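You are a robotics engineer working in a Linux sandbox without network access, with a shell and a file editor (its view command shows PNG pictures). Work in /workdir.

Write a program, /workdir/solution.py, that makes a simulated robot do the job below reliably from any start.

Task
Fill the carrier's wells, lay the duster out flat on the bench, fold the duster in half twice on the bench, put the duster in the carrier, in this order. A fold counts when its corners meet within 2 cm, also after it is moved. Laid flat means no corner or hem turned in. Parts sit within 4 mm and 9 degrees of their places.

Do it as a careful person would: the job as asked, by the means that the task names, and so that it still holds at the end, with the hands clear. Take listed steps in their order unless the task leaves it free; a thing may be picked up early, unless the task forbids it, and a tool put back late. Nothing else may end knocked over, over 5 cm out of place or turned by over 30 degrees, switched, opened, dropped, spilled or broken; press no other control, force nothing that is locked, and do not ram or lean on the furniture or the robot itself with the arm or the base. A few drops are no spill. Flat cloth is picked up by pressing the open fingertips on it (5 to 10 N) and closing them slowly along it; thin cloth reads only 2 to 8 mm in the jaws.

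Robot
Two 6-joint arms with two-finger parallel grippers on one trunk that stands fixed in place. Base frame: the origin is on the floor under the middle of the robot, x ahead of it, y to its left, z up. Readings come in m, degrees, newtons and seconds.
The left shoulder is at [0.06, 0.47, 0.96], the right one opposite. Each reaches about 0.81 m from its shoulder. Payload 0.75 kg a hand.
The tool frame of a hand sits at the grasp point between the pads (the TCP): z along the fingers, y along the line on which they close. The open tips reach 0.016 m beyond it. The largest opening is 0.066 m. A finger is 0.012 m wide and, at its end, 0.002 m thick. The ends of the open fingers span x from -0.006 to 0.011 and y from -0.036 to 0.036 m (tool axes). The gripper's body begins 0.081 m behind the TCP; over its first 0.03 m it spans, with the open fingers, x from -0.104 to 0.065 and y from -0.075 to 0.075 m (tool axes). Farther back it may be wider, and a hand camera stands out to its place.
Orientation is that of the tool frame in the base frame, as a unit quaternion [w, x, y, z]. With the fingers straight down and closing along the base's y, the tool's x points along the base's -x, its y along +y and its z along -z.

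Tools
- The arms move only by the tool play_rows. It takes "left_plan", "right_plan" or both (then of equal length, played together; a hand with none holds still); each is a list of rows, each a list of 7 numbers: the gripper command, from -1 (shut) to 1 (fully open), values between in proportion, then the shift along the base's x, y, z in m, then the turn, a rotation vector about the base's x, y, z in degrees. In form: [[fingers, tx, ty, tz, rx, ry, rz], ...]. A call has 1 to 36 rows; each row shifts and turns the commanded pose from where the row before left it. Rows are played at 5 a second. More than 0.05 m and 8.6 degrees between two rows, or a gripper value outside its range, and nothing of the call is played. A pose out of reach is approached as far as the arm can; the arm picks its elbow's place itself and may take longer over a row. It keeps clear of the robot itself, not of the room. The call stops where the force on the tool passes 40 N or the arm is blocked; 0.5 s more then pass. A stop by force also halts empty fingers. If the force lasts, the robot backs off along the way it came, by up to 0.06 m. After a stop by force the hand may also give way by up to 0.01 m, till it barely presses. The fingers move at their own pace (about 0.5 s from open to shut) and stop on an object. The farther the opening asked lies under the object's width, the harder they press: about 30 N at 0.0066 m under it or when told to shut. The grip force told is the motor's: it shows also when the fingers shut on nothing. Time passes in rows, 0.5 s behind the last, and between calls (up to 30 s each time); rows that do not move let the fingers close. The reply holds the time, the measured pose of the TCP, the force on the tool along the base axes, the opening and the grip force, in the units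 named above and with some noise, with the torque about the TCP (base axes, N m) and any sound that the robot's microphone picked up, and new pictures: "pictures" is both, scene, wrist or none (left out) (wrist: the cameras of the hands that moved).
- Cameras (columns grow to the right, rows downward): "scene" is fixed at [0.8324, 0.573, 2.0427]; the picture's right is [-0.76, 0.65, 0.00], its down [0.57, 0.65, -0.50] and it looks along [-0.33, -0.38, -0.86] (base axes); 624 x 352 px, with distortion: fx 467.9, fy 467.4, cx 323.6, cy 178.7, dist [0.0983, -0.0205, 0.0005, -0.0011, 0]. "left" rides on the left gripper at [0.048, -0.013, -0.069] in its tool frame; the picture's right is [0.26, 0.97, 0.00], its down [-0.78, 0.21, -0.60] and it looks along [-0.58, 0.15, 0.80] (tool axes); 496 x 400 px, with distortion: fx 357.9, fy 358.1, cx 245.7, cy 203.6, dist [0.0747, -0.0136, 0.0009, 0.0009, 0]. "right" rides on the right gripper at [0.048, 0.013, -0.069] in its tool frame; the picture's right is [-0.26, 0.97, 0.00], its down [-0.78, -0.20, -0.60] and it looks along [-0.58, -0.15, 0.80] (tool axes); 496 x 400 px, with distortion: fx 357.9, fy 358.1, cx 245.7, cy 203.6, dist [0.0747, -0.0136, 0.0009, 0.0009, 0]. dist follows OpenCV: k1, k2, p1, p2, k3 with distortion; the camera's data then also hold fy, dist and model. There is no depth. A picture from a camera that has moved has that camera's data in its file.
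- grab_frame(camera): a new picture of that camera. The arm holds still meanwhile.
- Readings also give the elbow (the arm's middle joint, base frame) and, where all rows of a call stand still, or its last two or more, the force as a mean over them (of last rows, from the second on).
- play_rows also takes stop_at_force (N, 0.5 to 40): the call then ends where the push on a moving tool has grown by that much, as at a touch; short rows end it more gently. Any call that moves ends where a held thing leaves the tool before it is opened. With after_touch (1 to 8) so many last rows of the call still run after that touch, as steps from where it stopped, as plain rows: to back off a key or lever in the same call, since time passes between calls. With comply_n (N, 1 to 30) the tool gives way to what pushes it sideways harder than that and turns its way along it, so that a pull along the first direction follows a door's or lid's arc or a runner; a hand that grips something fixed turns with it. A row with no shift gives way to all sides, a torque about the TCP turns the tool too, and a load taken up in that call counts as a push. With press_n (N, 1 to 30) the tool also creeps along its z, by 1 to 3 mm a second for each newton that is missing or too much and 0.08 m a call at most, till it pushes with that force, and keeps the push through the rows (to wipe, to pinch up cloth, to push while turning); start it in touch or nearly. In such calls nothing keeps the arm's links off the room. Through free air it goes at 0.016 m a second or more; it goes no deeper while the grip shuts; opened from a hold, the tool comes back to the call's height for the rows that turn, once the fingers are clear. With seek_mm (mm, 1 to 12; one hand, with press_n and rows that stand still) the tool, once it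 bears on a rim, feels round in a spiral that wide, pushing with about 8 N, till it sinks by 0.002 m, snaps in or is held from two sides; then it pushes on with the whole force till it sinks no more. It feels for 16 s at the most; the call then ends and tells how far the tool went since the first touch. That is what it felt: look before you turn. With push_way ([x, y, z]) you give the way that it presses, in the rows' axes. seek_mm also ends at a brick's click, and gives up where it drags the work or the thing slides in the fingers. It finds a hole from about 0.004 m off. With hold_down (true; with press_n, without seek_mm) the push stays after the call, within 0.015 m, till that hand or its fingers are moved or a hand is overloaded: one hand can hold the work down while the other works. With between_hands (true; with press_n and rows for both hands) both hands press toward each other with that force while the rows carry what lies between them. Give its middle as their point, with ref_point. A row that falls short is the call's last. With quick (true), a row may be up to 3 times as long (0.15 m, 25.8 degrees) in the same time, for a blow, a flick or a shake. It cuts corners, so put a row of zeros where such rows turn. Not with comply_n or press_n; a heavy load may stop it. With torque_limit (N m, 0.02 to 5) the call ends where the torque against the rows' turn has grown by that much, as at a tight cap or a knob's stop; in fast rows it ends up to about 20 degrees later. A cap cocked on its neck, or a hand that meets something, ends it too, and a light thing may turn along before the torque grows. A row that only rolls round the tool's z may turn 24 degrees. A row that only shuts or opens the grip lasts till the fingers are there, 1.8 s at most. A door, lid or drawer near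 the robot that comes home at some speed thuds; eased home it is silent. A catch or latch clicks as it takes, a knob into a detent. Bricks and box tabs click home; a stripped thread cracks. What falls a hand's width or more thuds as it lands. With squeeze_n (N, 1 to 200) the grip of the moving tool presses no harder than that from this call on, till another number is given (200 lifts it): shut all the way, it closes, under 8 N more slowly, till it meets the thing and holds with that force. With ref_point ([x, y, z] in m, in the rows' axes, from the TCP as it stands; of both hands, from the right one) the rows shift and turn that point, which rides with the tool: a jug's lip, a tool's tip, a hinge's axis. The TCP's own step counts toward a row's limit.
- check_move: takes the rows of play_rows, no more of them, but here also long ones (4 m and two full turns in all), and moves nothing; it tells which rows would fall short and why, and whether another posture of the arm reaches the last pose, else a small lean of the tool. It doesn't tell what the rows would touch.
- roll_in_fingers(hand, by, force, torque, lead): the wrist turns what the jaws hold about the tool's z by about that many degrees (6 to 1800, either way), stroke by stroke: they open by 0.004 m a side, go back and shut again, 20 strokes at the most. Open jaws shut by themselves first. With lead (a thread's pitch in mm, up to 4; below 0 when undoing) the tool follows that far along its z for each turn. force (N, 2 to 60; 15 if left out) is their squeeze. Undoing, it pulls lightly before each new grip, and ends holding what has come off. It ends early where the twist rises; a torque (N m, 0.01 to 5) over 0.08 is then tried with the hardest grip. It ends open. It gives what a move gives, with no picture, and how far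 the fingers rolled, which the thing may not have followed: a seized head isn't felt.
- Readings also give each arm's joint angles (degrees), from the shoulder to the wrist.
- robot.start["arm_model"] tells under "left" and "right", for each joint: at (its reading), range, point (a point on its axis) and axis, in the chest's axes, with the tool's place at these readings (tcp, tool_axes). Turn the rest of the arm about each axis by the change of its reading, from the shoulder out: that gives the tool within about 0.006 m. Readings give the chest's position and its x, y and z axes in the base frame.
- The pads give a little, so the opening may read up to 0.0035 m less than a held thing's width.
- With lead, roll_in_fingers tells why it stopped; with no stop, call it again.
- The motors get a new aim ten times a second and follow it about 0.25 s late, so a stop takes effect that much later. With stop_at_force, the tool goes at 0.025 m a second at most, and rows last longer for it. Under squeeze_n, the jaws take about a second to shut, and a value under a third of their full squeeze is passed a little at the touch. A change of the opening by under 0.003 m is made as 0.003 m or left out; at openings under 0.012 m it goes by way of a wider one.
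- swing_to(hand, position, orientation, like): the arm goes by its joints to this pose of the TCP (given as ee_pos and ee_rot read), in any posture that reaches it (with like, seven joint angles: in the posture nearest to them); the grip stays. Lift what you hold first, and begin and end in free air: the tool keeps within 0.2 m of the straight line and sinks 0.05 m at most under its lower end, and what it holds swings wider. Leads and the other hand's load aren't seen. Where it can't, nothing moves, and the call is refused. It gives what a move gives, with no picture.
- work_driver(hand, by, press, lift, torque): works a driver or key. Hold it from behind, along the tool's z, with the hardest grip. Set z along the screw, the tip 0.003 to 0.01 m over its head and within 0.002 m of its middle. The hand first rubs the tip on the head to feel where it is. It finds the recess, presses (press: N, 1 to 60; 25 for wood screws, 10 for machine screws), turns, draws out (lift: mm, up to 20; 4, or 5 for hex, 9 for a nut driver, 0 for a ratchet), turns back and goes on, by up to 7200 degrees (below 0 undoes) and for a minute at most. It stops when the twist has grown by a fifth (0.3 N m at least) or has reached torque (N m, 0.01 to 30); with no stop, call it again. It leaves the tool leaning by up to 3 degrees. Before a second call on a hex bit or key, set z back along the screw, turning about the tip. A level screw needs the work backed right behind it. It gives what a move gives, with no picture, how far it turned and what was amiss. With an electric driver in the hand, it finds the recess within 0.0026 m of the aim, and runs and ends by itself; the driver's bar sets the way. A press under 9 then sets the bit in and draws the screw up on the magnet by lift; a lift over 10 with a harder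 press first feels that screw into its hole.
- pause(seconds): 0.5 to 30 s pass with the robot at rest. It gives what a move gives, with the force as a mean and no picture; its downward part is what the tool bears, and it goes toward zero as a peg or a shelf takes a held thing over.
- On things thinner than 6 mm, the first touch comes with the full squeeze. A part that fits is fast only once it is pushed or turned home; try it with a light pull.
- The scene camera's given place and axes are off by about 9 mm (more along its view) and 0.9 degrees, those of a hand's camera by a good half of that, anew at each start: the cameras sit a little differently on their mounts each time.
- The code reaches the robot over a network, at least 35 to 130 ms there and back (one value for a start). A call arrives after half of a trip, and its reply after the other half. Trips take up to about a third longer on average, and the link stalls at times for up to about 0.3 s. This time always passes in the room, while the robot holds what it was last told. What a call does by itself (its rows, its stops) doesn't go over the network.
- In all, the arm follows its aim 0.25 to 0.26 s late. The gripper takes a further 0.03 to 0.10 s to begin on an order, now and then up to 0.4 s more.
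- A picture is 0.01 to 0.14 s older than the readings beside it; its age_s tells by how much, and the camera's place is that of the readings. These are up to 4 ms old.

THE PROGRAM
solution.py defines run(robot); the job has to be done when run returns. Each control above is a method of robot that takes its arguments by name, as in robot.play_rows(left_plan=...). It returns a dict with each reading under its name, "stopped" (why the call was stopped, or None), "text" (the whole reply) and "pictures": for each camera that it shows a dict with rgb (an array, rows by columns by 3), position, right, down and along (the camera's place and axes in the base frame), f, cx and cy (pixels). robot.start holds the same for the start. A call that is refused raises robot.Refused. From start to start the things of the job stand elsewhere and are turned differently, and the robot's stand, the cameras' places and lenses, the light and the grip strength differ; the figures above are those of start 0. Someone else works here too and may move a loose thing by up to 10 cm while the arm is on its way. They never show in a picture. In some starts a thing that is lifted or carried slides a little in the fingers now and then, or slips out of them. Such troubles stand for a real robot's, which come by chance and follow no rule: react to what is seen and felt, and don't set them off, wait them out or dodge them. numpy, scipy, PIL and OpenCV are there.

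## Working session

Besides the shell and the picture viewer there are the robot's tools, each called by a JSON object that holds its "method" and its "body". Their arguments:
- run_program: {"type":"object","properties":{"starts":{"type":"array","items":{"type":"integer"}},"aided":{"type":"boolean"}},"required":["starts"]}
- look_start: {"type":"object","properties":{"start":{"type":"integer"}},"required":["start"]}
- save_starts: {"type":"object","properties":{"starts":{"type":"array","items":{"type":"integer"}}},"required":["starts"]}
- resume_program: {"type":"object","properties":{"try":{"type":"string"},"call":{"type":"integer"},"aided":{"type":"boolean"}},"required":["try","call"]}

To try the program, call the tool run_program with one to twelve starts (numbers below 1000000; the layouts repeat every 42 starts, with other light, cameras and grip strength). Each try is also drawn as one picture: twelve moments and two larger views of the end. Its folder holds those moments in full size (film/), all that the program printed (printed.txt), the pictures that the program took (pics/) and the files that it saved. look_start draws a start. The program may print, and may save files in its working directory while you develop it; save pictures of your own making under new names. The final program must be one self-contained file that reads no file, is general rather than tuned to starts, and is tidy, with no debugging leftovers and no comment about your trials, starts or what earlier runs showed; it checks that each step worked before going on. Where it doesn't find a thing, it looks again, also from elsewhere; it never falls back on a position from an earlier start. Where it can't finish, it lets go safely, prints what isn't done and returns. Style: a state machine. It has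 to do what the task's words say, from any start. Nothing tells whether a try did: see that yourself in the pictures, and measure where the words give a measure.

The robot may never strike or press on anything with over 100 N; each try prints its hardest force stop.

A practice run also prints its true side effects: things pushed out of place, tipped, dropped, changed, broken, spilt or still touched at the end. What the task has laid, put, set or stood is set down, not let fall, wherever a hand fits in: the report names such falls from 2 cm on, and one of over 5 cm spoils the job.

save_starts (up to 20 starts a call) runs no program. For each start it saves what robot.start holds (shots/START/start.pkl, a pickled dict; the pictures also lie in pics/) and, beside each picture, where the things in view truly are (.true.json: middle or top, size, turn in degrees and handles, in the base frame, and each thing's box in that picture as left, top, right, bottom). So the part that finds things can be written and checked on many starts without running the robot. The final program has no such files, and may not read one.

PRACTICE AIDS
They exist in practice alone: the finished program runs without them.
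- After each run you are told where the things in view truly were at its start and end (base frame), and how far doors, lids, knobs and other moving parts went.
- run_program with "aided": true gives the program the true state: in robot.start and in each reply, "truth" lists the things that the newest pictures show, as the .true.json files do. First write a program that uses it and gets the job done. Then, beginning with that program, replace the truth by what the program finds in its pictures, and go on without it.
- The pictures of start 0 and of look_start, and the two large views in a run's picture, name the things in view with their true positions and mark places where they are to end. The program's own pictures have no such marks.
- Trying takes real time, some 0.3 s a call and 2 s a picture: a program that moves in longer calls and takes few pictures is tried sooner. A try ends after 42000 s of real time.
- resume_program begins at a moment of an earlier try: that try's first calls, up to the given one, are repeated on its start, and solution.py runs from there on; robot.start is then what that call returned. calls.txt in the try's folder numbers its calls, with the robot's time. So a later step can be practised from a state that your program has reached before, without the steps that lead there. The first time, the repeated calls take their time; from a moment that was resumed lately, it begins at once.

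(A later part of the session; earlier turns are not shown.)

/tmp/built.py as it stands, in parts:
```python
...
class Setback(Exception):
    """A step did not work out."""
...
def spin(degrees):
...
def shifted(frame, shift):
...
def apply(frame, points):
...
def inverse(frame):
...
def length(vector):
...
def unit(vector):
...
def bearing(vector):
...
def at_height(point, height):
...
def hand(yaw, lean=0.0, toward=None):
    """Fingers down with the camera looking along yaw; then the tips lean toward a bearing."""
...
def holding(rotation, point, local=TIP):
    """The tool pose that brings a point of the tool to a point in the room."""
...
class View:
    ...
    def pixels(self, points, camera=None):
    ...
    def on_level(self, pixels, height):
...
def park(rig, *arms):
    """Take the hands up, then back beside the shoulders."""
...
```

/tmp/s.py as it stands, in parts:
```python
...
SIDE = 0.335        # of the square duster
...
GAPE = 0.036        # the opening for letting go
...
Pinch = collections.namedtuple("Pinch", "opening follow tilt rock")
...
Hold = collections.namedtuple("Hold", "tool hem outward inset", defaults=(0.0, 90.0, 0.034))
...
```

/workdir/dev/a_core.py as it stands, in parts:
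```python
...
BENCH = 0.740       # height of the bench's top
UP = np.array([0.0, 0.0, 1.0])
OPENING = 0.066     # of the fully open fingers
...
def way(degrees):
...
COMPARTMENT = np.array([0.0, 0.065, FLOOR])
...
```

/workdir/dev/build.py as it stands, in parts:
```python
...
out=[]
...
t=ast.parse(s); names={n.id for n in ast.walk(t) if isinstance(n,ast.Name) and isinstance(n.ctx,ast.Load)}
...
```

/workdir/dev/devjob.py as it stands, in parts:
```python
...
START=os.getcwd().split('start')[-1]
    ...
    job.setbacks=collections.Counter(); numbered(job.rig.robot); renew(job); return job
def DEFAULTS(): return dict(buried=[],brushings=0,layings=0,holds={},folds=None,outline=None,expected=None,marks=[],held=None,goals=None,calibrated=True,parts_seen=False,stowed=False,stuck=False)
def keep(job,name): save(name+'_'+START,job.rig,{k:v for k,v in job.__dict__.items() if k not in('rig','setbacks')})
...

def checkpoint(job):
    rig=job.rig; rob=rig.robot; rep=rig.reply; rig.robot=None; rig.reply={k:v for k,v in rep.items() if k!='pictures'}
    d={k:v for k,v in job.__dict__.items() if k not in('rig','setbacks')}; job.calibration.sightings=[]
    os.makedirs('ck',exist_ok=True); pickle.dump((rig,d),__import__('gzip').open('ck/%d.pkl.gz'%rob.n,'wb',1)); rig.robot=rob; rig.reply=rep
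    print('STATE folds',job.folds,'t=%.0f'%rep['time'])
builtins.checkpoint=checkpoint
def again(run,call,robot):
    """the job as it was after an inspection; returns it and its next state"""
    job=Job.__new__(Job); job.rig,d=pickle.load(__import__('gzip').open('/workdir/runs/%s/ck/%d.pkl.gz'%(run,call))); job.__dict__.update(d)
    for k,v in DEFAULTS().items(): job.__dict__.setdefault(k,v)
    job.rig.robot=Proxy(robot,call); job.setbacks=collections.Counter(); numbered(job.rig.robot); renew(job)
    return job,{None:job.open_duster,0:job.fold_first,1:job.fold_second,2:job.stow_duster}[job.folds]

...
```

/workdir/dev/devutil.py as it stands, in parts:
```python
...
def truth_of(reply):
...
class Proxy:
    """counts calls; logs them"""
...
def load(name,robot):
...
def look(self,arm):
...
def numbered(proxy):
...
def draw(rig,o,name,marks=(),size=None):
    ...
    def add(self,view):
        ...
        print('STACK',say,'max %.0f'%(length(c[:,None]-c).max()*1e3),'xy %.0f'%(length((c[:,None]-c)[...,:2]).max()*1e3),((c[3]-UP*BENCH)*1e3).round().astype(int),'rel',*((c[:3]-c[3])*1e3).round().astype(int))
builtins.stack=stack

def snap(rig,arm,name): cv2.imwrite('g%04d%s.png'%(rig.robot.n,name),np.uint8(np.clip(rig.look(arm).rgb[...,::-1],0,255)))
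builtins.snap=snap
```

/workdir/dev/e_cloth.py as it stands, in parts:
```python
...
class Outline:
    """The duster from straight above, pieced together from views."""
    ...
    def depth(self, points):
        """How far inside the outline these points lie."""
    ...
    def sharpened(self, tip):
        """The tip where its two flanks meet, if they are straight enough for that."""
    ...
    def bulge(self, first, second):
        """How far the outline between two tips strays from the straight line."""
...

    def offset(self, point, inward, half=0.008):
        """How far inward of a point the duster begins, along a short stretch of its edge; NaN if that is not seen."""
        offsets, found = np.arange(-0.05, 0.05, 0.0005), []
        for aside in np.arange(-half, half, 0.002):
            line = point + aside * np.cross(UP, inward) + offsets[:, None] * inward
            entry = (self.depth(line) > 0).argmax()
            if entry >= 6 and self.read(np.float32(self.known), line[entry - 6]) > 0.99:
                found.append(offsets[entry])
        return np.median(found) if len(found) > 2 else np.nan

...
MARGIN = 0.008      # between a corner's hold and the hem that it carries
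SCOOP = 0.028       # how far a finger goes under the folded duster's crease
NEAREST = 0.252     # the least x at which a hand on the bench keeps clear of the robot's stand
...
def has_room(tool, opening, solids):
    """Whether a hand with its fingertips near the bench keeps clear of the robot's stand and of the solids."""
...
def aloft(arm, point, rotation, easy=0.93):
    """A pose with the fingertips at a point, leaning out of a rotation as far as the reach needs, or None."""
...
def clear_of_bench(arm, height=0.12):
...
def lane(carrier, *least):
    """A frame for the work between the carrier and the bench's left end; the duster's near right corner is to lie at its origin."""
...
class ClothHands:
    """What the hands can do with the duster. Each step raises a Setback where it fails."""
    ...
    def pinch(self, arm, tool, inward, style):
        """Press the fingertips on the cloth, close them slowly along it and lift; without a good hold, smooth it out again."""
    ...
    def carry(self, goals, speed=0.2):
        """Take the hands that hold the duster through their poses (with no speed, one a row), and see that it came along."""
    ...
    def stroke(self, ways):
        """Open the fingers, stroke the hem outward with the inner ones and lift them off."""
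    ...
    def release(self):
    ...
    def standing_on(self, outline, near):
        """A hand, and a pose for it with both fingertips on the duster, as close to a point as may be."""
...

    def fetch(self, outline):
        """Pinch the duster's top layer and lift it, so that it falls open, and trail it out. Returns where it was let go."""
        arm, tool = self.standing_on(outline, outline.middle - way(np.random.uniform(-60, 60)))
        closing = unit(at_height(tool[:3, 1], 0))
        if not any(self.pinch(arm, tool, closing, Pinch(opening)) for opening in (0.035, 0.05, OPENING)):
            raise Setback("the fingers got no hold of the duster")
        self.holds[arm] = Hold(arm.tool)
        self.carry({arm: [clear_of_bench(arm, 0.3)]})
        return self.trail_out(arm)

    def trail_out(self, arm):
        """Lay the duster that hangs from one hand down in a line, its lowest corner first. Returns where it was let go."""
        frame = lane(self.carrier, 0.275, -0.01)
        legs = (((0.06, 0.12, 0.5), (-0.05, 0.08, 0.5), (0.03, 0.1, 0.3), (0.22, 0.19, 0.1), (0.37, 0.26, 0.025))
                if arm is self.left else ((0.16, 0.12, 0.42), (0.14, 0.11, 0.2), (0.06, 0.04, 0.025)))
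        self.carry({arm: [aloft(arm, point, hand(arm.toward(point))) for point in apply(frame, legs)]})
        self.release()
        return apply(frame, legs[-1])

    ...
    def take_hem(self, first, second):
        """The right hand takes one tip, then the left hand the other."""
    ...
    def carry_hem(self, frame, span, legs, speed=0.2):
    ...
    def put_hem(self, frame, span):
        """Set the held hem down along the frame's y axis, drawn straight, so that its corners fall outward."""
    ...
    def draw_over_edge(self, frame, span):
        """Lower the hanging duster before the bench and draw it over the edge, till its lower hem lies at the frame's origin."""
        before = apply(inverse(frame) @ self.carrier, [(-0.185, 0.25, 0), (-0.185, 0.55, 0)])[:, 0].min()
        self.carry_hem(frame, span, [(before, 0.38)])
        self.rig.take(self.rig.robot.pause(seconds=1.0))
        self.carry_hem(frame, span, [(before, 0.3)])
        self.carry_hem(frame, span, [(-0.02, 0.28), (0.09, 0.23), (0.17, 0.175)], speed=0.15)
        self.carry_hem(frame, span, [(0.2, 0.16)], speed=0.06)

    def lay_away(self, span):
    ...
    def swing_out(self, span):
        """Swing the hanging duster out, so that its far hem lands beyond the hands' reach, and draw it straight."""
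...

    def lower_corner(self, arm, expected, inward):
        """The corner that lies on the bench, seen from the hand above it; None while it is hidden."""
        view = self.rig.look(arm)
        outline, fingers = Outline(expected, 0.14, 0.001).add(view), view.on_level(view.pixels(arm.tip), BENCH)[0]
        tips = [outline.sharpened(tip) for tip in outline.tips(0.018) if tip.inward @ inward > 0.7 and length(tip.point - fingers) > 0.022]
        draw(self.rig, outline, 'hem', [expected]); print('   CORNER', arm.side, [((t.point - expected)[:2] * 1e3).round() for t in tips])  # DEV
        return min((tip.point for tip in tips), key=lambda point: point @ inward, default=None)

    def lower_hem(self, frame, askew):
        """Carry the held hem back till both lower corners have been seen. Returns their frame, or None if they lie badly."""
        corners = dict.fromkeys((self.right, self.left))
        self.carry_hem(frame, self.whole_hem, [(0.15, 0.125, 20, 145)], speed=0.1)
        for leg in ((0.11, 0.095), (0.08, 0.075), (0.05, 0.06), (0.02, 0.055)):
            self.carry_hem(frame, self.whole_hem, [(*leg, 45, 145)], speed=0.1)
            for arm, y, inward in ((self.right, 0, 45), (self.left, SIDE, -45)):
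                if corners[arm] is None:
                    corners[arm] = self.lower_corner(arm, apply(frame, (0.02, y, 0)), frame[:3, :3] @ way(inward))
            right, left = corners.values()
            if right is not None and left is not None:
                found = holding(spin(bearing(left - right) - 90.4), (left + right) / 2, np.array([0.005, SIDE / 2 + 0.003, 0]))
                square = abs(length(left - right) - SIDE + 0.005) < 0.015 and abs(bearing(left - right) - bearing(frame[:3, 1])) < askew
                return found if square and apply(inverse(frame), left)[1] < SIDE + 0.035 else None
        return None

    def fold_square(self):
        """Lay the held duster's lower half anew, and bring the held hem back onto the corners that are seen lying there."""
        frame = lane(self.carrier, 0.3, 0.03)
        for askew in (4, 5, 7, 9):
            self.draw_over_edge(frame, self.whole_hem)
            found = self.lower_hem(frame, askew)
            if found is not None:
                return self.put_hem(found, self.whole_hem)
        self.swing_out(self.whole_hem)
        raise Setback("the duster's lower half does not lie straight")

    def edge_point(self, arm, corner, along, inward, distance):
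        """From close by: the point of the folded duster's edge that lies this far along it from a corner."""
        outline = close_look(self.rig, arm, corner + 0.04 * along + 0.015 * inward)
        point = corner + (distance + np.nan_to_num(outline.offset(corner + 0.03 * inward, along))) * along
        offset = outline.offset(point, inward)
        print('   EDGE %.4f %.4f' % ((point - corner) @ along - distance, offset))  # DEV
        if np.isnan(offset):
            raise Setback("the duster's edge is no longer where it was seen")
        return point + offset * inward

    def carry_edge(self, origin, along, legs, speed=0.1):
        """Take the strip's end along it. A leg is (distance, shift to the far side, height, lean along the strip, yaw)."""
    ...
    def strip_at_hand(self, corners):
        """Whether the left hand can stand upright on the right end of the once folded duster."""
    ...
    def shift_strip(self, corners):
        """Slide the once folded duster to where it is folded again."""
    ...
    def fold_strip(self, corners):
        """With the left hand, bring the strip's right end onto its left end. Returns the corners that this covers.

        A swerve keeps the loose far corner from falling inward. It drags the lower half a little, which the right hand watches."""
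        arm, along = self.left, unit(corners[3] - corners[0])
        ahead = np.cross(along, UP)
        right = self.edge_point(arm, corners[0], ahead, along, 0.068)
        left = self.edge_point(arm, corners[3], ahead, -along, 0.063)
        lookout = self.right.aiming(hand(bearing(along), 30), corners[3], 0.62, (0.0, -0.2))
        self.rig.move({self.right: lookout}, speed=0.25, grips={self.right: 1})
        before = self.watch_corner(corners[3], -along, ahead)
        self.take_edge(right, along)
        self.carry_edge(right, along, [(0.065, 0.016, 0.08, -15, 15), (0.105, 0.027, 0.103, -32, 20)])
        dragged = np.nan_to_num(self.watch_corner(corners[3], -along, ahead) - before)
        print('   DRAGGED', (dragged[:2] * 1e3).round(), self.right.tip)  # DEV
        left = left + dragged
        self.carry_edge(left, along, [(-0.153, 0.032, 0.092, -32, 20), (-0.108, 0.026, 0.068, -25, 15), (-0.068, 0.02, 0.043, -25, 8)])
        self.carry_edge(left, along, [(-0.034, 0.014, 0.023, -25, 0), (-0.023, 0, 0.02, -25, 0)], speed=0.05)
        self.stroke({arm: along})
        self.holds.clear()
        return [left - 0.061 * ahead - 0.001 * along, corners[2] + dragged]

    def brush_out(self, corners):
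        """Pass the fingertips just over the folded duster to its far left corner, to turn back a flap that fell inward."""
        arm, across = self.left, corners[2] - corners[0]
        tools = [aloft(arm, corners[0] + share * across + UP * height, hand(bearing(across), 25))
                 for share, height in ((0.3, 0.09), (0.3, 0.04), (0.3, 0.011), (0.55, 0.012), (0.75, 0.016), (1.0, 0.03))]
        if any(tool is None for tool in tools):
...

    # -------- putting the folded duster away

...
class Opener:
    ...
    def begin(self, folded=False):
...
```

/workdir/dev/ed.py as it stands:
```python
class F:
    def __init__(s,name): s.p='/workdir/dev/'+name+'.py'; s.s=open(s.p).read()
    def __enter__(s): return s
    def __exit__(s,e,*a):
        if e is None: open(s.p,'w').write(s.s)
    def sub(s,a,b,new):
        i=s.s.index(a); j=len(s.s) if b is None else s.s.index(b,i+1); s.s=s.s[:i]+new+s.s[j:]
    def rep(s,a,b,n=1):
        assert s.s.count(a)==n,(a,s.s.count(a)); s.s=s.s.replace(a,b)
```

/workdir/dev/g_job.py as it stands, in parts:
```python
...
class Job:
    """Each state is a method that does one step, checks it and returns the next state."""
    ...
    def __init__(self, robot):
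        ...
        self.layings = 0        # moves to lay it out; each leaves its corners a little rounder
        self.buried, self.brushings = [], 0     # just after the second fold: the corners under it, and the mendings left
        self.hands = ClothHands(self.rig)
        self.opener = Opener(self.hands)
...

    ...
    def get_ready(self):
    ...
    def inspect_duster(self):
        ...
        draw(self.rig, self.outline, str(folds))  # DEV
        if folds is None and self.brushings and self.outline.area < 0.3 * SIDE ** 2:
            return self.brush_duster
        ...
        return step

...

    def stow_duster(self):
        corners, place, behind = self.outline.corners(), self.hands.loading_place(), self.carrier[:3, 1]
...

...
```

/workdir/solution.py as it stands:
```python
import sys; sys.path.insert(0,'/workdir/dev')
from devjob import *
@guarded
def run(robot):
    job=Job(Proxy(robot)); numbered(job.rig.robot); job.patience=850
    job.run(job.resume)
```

```bash
cd /workdir/dev; cat > /tmp/e.py <<'EOF'
from ed import F
with F('e_cloth') as f:
    f.rep('''    def offset(self, point, inward, half=0.008):''','''    def near_tips(self):
        """The tips nearest the robot: on the right, on the left."""
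        return [min(self.tips(), key=lambda tip: tip.point @ way(side)) for side in (45, -45)]

    def near_hem_free(self):
        """Whether the duster lies more than half open, with the hem nearest the robot straight and whole."""
        if self.area < 0.6 * SIDE ** 2 or len(self.tips()) < 2:
            return False
        right, left = self.near_tips()
        print('   NEARHEM', right.angle.round(), left.angle.round(), length(left.point - right.point).round(3))  # DEV
        return abs(length(left.point - right.point) - SIDE + 0.005) < 0.012 and max(right.angle, left.angle) < 108 \\
            and self.bulge(right, left) < 0.012

    def offset(self, point, inward, half=0.008):''')
    f.sub('''    def fetch(self, outline):''','''    def trail_out(self, arm):''','''    def take_top(self, arm, tool):
        """Pinch the top layer alone, with both fingertips on it."""
        closing = unit(at_height(tool[:3, 1], 0))
        if not any(self.pinch(arm, tool, closing, Pinch(opening)) for opening in (0.035, 0.05, OPENING)):
            raise Setback("the fingers got no hold of the duster")
        self.holds[arm] = Hold(arm.tool)

    def peeling(self, outline):
        """Poses that take the folded duster's top layer back over the last crease, or None."""
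        corners = outline.corners()
        ahead = unit(corners[1:3].mean(0) - corners[[0, 3]].mean(0))
        if outline.area < 0.34 * SIDE ** 2:
            start, end = (corners[3] + 0.06 * ahead + across * np.cross(ahead, UP) for across in (0.035, 0.3))
        else:
            start, end = (corners[[0, 3]].mean(0) + across * ahead for across in (0.05, 0.27))
        tools = [aloft(self.left, start + share * (end - start) + UP * height, hand(bearing(ahead)))
                 for share, height in ((0, 0), (0.15, 0.075), (0.5, 0.105), (0.85, 0.07), (1, 0.025))]
        clear = outline.depth(start) > 0.02 and apply(inverse(self.carrier), end)[1] > 0.22
        return tools if clear and all(tool is not None and has_room(tool, GAPE, self.solids) for tool in tools) else None

    def peel(self, tools):
        park(self.rig, self.right)
        self.take_top(self.left, tools[0])
        self.holds[self.left] = Hold(tools[0], outward=-90)
        self.carry({self.left: tools[1:]}, speed=0.12)
        self.release()

    def fetch(self, outline):
        """Pinch the duster's top layer and lift it, so that it falls open, and trail it out. Returns where it was let go."""
        arm, tool = self.standing_on(outline, outline.middle - way(np.random.uniform(-60, 60)))
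        self.take_top(arm, tool)
        self.carry({arm: [clear_of_bench(arm, 0.3)]})
        return self.trail_out(arm)

''')
    f.rep('''        self.carry_hem(frame, span, [(before, 0.3)])
        self.carry_hem(frame, span, [(-0.02, 0.28), (0.09, 0.23), (0.17, 0.175)], speed=0.15)
        self.carry_hem(frame, span, [(0.2, 0.16)], speed=0.06)
''','''        hems(self.rig, 'hung')  # DEV
        self.carry_hem(frame, span, [(before, 0.27)])
        self.carry_hem(frame, span, [(-0.02, 0.26), (0.09, 0.22), (0.17, 0.175)], speed=0.15)
        self.carry_hem(frame, span, [(0.2, 0.16)], speed=0.06)
        hems(self.rig, 'drawn')  # DEV
''')
    f.sub('''    def lower_corner(self''','''    def edge_point(self''','''    def lower_corner(self, arm, expected, inward):
        """The tip that lies on the bench, seen from the hand above it; None while it is hidden."""
        view = self.rig.look(arm)
        outline, fingers = Outline(expected, 0.14, 0.001).add(view), view.on_level(view.pixels(arm.tip), BENCH)[0]
        tips = [outline.sharpened(tip) for tip in outline.tips(0.018) if tip.inward @ inward > 0.7 and length(tip.point - fingers) > 0.022]
        draw(self.rig, outline, 'hem', [expected]); print('   CORNER', arm.side, [(((t.point - expected)[:2] * 1e3).round(), int(t.angle)) for t in tips])  # DEV
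        return min((tip for tip in tips if tip.angle < 112), key=lambda tip: tip.point @ inward, default=None)

    def lower_hem(self, frame):
        """Carry the held hem back till both lower corners have been seen. Returns their frame, or None if they lie badly."""
        tips, aside = {}, 0.0
        self.carry_hem(frame, self.whole_hem, [(0.15, 0.125, 20, 145)], speed=0.1)
        for leg in ((0.11, 0.095), (0.08, 0.075), (0.05, 0.06), (0.02, 0.055)):
            self.carry_hem(shifted(frame, aside * frame[:3, 1]), self.whole_hem, [(*leg, 45, 145)], speed=0.1)
            for arm, y, inward in ((self.right, 0, 45), (self.left, SIDE, -45)):
                tip = None if arm in tips else self.lower_corner(arm, apply(frame, (0.02, y + aside, 0)), frame[:3, :3] @ way(inward))
                if tip is not None:
                    tips[arm], aside = tip, np.clip(apply(inverse(frame), tip.point)[1] - y, -0.04, 0.01)
            if len(tips) == 2:
                right, left = tips[self.right].point, tips[self.left].point
                found = holding(spin(bearing(left - right) - 90.4), (left + right) / 2, np.array([0.005, SIDE / 2 + 0.003, 0]))
                square = abs(length(left - right) - SIDE + 0.005) < 0.015 and abs(bearing(left - right) - bearing(frame[:3, 1])) < 12
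                return found if square and apply(inverse(frame), left)[1] < SIDE + 0.035 else None
        return None

    def fold_square(self):
        """Lay the held duster's lower half anew, and bring the held hem back onto the corners that are seen lying there."""
        frame = lane(self.carrier, 0.3, 0.03)
        for _ in range(2):
            self.draw_over_edge(frame, self.whole_hem)
            found = self.lower_hem(frame)
            if found is not None:
                return self.put_hem(found, self.whole_hem)
        self.swing_out(self.whole_hem)
        raise Setback("the duster's lower half does not lie straight")

''')
    f.rep('''        right = self.edge_point(arm, corners[0], ahead, along, 0.068)
        left = self.edge_point(arm, corners[3], ahead, -along, 0.063)''','''        right = self.edge_point(arm, corners[0], ahead, along, END_HOLD)
        left = self.edge_point(arm, corners[3], ahead, -along, END_HOLD - 0.005)''')
    f.rep('''SCOOP = 0.028''','''END_HOLD = 0.068    # between the hold on the once folded duster's end and its hems
SCOOP = 0.028''')
    f.sub('''        left = left + dragged
''','''    # -------- putting the folded''','''        left = left + dragged
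        landing = left - along * np.interp(arm.width, (0.0025, 0.0031), (0, 0.009))     # a thicker hold has more hem in it
        self.carry_edge(landing, along, [(-0.153, 0.032, 0.092, -32, 20), (-0.108, 0.026, 0.068, -25, 15), (-0.068, 0.02, 0.043, -25, 8)])
        self.carry_edge(landing, along, [(-0.034, 0.014, 0.023, -25, 0), (-0.023, 0, 0.02, -25, 0)], speed=0.05)
        self.stroke({arm: along})
        self.holds.clear()
        return [left - (END_HOLD - 0.007) * ahead - 0.001 * along, corners[2] + dragged]

''')
with F('g_job') as f:
    f.rep('''        self.buried, self.brushings = [], 0     # just after the second fold: the corners under it, and the mendings left
''','''        self.buried = []        # just after the second fold: the corners under it
        self.peelings = 0       # tries in a row to undo a bad fold
''')
    f.sub('''        if folds is None and self.brushings''','''    def stow_duster(self):''','''        self.buried = []
        self.stowed = abs(apply(inverse(self.carrier), self.outline.rim) - COMPARTMENT)[:, :2].max() < 0.115
        step = self.duster_step(folds)
        if step != self.open_duster and self.setbacks[step] > 4:
            self.setbacks[step], step = 0, self.unfold_duster
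        checkpoint(self, step)  # DEV
        return step

    def duster_step(self, folds):
        if folds is not None and folds <= (0 if self.folds is None else self.folds + 1):
            self.folds = folds
            return (self.fold_first, self.fold_second, self.check_wells if self.stowed else self.stow_duster)[folds]
        if self.folds is None:
            return self.open_duster
        return self.fold_first if self.peelings and self.outline.near_hem_free() else self.unfold_duster

    def unfold_duster(self):
        """Undo the last fold, which came out badly. Where that is not possible, the duster has to be laid out anew."""
        area = self.outline.area / SIDE ** 2
        tools = self.hands.peeling(self.outline) if 0.2 < area < 0.6 and self.peelings < 3 else None
        if tools is None:
            self.folds, self.peelings = None, 0
            self.opener.begin(folded=area < 0.4)
            return self.open_duster
        self.folds, self.peelings = 0, self.peelings + 1
        self.hands.peel(tools)
        self.expected = (self.expected + at_height(tools[-1][:3, 3], BENCH)) / 2
        return self.resume

    def open_duster(self):
        self.layings += 1
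        self.opener.step(self.outline)
        self.expected = apply(lane(self.carrier, 0.275, -0.01), (0.15, 0.15, 0))
        return self.resume

    def fold_first(self):
        self.peelings = 0
        self.hands.take_hem(*self.outline.near_tips())
        self.hands.fold_square()
        self.expected = at_height((self.rig.left.tip + self.rig.right.tip) / 2, BENCH) + (SIDE / 4, 0, 0)
        return self.resume

    def fold_second(self):
        corners, self.peelings = self.outline.corners(), 0
        if not self.hands.strip_at_hand(corners):
            self.hands.shift_strip(corners)
        else:
            self.buried = self.hands.fold_strip(corners)
            self.expected = (self.expected + corners[2:].mean(0)) / 2
        return self.resume

''')
with F('devjob') as f:
    f.rep('def checkpoint(job):','def checkpoint(job,step):\n    job.next=step.__name__')
    f.rep("print('STATE folds',job.folds,'t=%.0f'%rep['time'])","print('STATE folds',job.folds,job.next,'t=%.0f'%rep['time'])")
    f.rep("return job,{None:job.open_duster,0:job.fold_first,1:job.fold_second,2:job.stow_duster}[job.folds]","return job,getattr(job,job.next) if hasattr(job,'next') else {None:job.open_duster,0:job.fold_first,1:job.fold_second,2:job.stow_duster}[job.folds]")
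    f.rep("brushings=0","peelings=0")
with F('devutil') as f:
    f.rep('builtins.stack=stack','''builtins.stack=stack
def hems(rig,say):
    d=truth_of(rig.robot.grab_frame(camera='scene')).get('duster')
    if d: print('HEMS',say,*((np.array(d['own_corners'])-UP*BENCH)*1e3).round().astype(int))
builtins.hems=hems''')
EOF
PYTHONPATH=. python3 /tmp/e.py; python3 build.py /tmp/b.py; sed -n 1,53p devutil.py
```

```text
2455 lines
unbound set()
unused [] []
import sys, pickle, time, os, copy
from a_core import *
np.set_printoptions(precision=4,suppress=True,linewidth=200)
def quiet():
    sys.stdout=open('log.txt','w',buffering=1)
def truth_of(reply):
    return {t['name']:t for t in reply.get('truth',[])}
def pack(view):
    v=copy.copy(view); v.rgb=view.rgb.astype(np.uint8); return v
def unpack(v):
    v.rgb=v.rgb.astype(np.float32); return v
class Proxy:
    """counts calls; logs them"""
    def __init__(self,robot,n=0):
        self._r=robot; self.n=n; self.start=robot.start; self.Refused=robot.Refused; self.last=None; self.verbose=False
    def __getattr__(self,name):
        if name.startswith('_'): raise AttributeError(name)
        f=getattr(self._r,name)
        def g(**k):
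            self.n+=1
            r=f(**k); self.last=r
            if self.verbose or r.get('stopped'): print('   STOP',str(r.get('stopped'))[11:90])
            if 'out of reach' in r.get('text',''): print('   #%d'%self.n,[l for l in r['text'].split('\n') if 'out of reach' in l])
            return r
        return g
def save(name,rig,*more):
    rob=rig.robot; rig.robot=None; rep=rig.reply; rig.reply={k:v for k,v in rep.items() if k!='pictures'}
    os.makedirs('/workdir/ck',exist_ok=True)
    pickle.dump((rob.n,os.path.basename(os.getcwd()),rig,more),open('/workdir/ck/%s.pkl'%name,'wb'))
    rig.robot=rob; rig.reply=rep
    print('CHECKPOINT',name,'try',os.path.basename(os.getcwd()),'call',rob.n,file=sys.__stdout__); print('CHECKPOINT',name,rob.n)
def load(name,robot):
    n,_,rig,more=pickle.load(open('/workdir/ck/%s.pkl'%name,'rb'))
    rig.robot=Proxy(robot,n)
    return (rig,)+more
def duster(rig,say=''):
    r=rig.robot.grab_frame(camera='scene'); d=truth_of(r).get('duster')
    if d: print(say,'#%d'%rig.robot.n,'open',d['lies_open'],'top',d['top_z'],'own',d['own_corners'],{k:v for k,v in d.items() if k not in('name','centre','corners','top_z','own_corners','lies_open','box')})
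    return d

_look=Rig.look
def look(self,arm):
    v=_look(self,arm); os.makedirs('views',exist_ok=True); w=copy.copy(v); w.rgb=cv2.imencode('.png',np.uint8(np.clip(v.rgb,0,255)))[1]; w.clear=np.packbits(v.clear)
    w.width=arm.width; w.truth=truth_of(self.reply)
    pickle.dump(w,open('views/%03d_%s.pkl'%(self.robot.n,arm.side[0]),'wb')); return v
Rig.look=look
def getview(f):
    v=pickle.load(open(f,'rb')); v.rgb=cv2.imdecode(v.rgb,1).astype(np.float32); v.clear=np.unpackbits(v.clear).reshape(v.rgb.shape[:2])>0; return v
import builtins
_print=builtins.print
def numbered(proxy):
    builtins.print=lambda *a,**k:_print('%3d'%proxy.n,*a,**k)
```

```bash
cd /workdir/dev; cat > t71.py <<'EOF'
from devjob import *
import glob,gzip
for f in sorted(glob.glob('/workdir/runs/205_start*/ck/*.gz')):
    rig,d=pickle.load(gzip.open(f)); job=Job.__new__(Job); job.rig=rig; job.__dict__.update(d); o=job.outline
    a=o.area/SIDE**2
    t=job.hands.peeling(o) if a<0.6 else None
    print(f[19:],'%.2f'%a,job.folds,o.near_hem_free(),None if t is None else (t[0][:2,3],t[-1][:2,3]))
EOF
python3 t71.py | grep -v NEARHEM | awk 'NR%2==0' | head -40
```

```text
tart50/ck/221.pkl.gz 0.29 None False None
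tart50/ck/297.pkl.gz 0.97 0 False None
tart50/ck/350.pkl.gz 0.49 None False (array([0.3998, 0.2283]), array([0.6138, 0.2044]))
tart50/ck/396.pkl.gz 0.39 None False (array([0.5216, 0.1966]), array([0.7135, 0.2873]))
tart50/ck/422.pkl.gz 0.29 None False None
tart50/ck/442.pkl.gz 0.29 None False None
tart50/ck/460.pkl.gz 0.28 None False None
tart50/ck/487.pkl.gz 0.41 None False (array([0.4126, 0.192 ]), array([0.6267, 0.184 ]))
tart54/ck/197.pkl.gz 0.30 None False (array([0.4695, 0.2569]), array([0.612, 0.046]))
tart54/ck/309.pkl.gz 0.51 1 False (array([0.359 , 0.1574]), array([0.576 , 0.1601]))
tart54/ck/354.pkl.gz 0.50 1 False (array([0.354, 0.187]), array([0.5709, 0.1713]))
tart54/ck/409.pkl.gz 0.42 None False (array([0.4817, 0.1797]), array([0.6844, 0.2447]))
tart54/ck/459.pkl.gz 0.54 None False (array([0.415, 0.111]), array([0.6232, 0.0816]))
tart57/ck/197.pkl.gz 0.30 None False None
tart57/ck/291.pkl.gz 0.50 1 False (array([0.3765, 0.1609]), array([0.592 , 0.1533]))
tart57/ck/332.pkl.gz 0.51 1 False (array([0.3649, 0.206 ]), array([0.5823, 0.1894]))
tart57/ck/397.pkl.gz 0.26 None False (array([0.3963, 0.3428]), array([0.4377, 0.081 ]))
tart57/ck/431.pkl.gz 0.23 None False None
tart57/ck/479.pkl.gz 0.26 None False None
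tart60/ck/208.pkl.gz 0.30 None False None
tart60/ck/292.pkl.gz 0.51 None False (array([0.3539, 0.1867]), array([0.5721, 0.1873]))
tart60/ck/366.pkl.gz 0.44 None False (array([0.3268, 0.1589]), array([0.5443, 0.1877]))
tart60/ck/419.pkl.gz 0.38 None False (array([0.4584, 0.1414]), array([0.6202, 0.2884]))
tart60/ck/502.pkl.gz 0.80 None False None
tart62/ck/220.pkl.gz 0.31 None False None
tart62/ck/297.pkl.gz 0.98 0 True None
tart62/ck/473.pkl.gz 0.98 0 True None
tart65/ck/218.pkl.gz 0.32 None False None
tart65/ck/357.pkl.gz 0.98 0 True None
tart65/ck/449.pkl.gz 0.51 1 False (array([0.3559, 0.212 ]), array([0.5746, 0.2073]))
tart65/ck/490.pkl.gz 0.50 1 False (array([0.3564, 0.2125]), array([0.5742, 0.2013]))
tart70/ck/207.pkl.gz 0.31 None False None
tart70/ck/304.pkl.gz 0.50 1 False (array([0.3566, 0.1876]), array([0.5746, 0.196 ]))
tart70/ck/357.pkl.gz 0.36 None False None
tart70/ck/400.pkl.gz 0.37 None False (array([0.3597, 0.1438]), array([0.5079, 0.3065]))
tart70/ck/478.pkl.gz 0.67 None False None
tart77/ck/200.pkl.gz 0.28 None False None
tart77/ck/301.pkl.gz 0.98 0 True None
tart77/ck/385.pkl.gz 0.26 None False (array([0.3792, 0.3074]), array([0.3623, 0.0429]))
tart77/ck/454.pkl.gz 0.74 None False None
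```

```bash
cd /workdir/dev; cat > /tmp/e.py <<'EOF'
from ed import F
with F('e_cloth') as f:
    f.rep("        if outline.area < 0.34 * SIDE ** 2:\n            start","        if length(corners[3] - corners[0]) < 0.72 * SIDE:\n            start")
EOF
PYTHONPATH=. python3 /tmp/e.py; cat > sol_cycle.py <<'EOF'
import sys; sys.path.insert(0,'/workdir/dev')
from devjob import *
import e_cloth, random
Job.stow_duster=Job.unfold_duster
real=ClothHands.fold_strip
rnd=random.Random(int(START))
def fold_strip(self,corners):
    o,h=rnd.choice((0.040,0.045)),rnd.choice((0.068,0.074))
    e_cloth.TWO_PLY=Pinch(o,1.0,3.2,0.007); e_cloth.END_HOLD=h
    print('VARIANT',o,h); hems(self.rig,'strip')
    r=real(self,corners); hems(self.rig,'packet'); return r
ClothHands.fold_strip=fold_strip
@guarded
def run(robot):
    job=Job(Proxy(robot)); numbered(job.rig.robot); job.patience=1050
    job.get_ready(); job.waiting=[]
    job.run(job.resume)
EOF
cp sol_cycle.py ../solution.py; grep -n "def solid" -A8 c_parts.py | head -20; grep -ln "waiting=\[\]" /workdir/runs/20*/solution.py 2>/dev/null | head -3
```

```text
22:def solid(part, margin=0.0):
23-    """An obstacle: the frame of its foot, its half sizes and the radius by which its plan is rounded."""
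24-    half = part.points.max(0) * ([0, 0, 0.5] if part.round else [1, 1, 0.5]) + UP * margin / 4
25-    return part.frame, half, part.radius * part.round + margin
26-
27-
28-def carrier_solids(carrier):
29-    """The deck and the walls with their handles."""
30-    boxes = [((0, -0.112), (0.112, 0.068, DECK / 2))]
```

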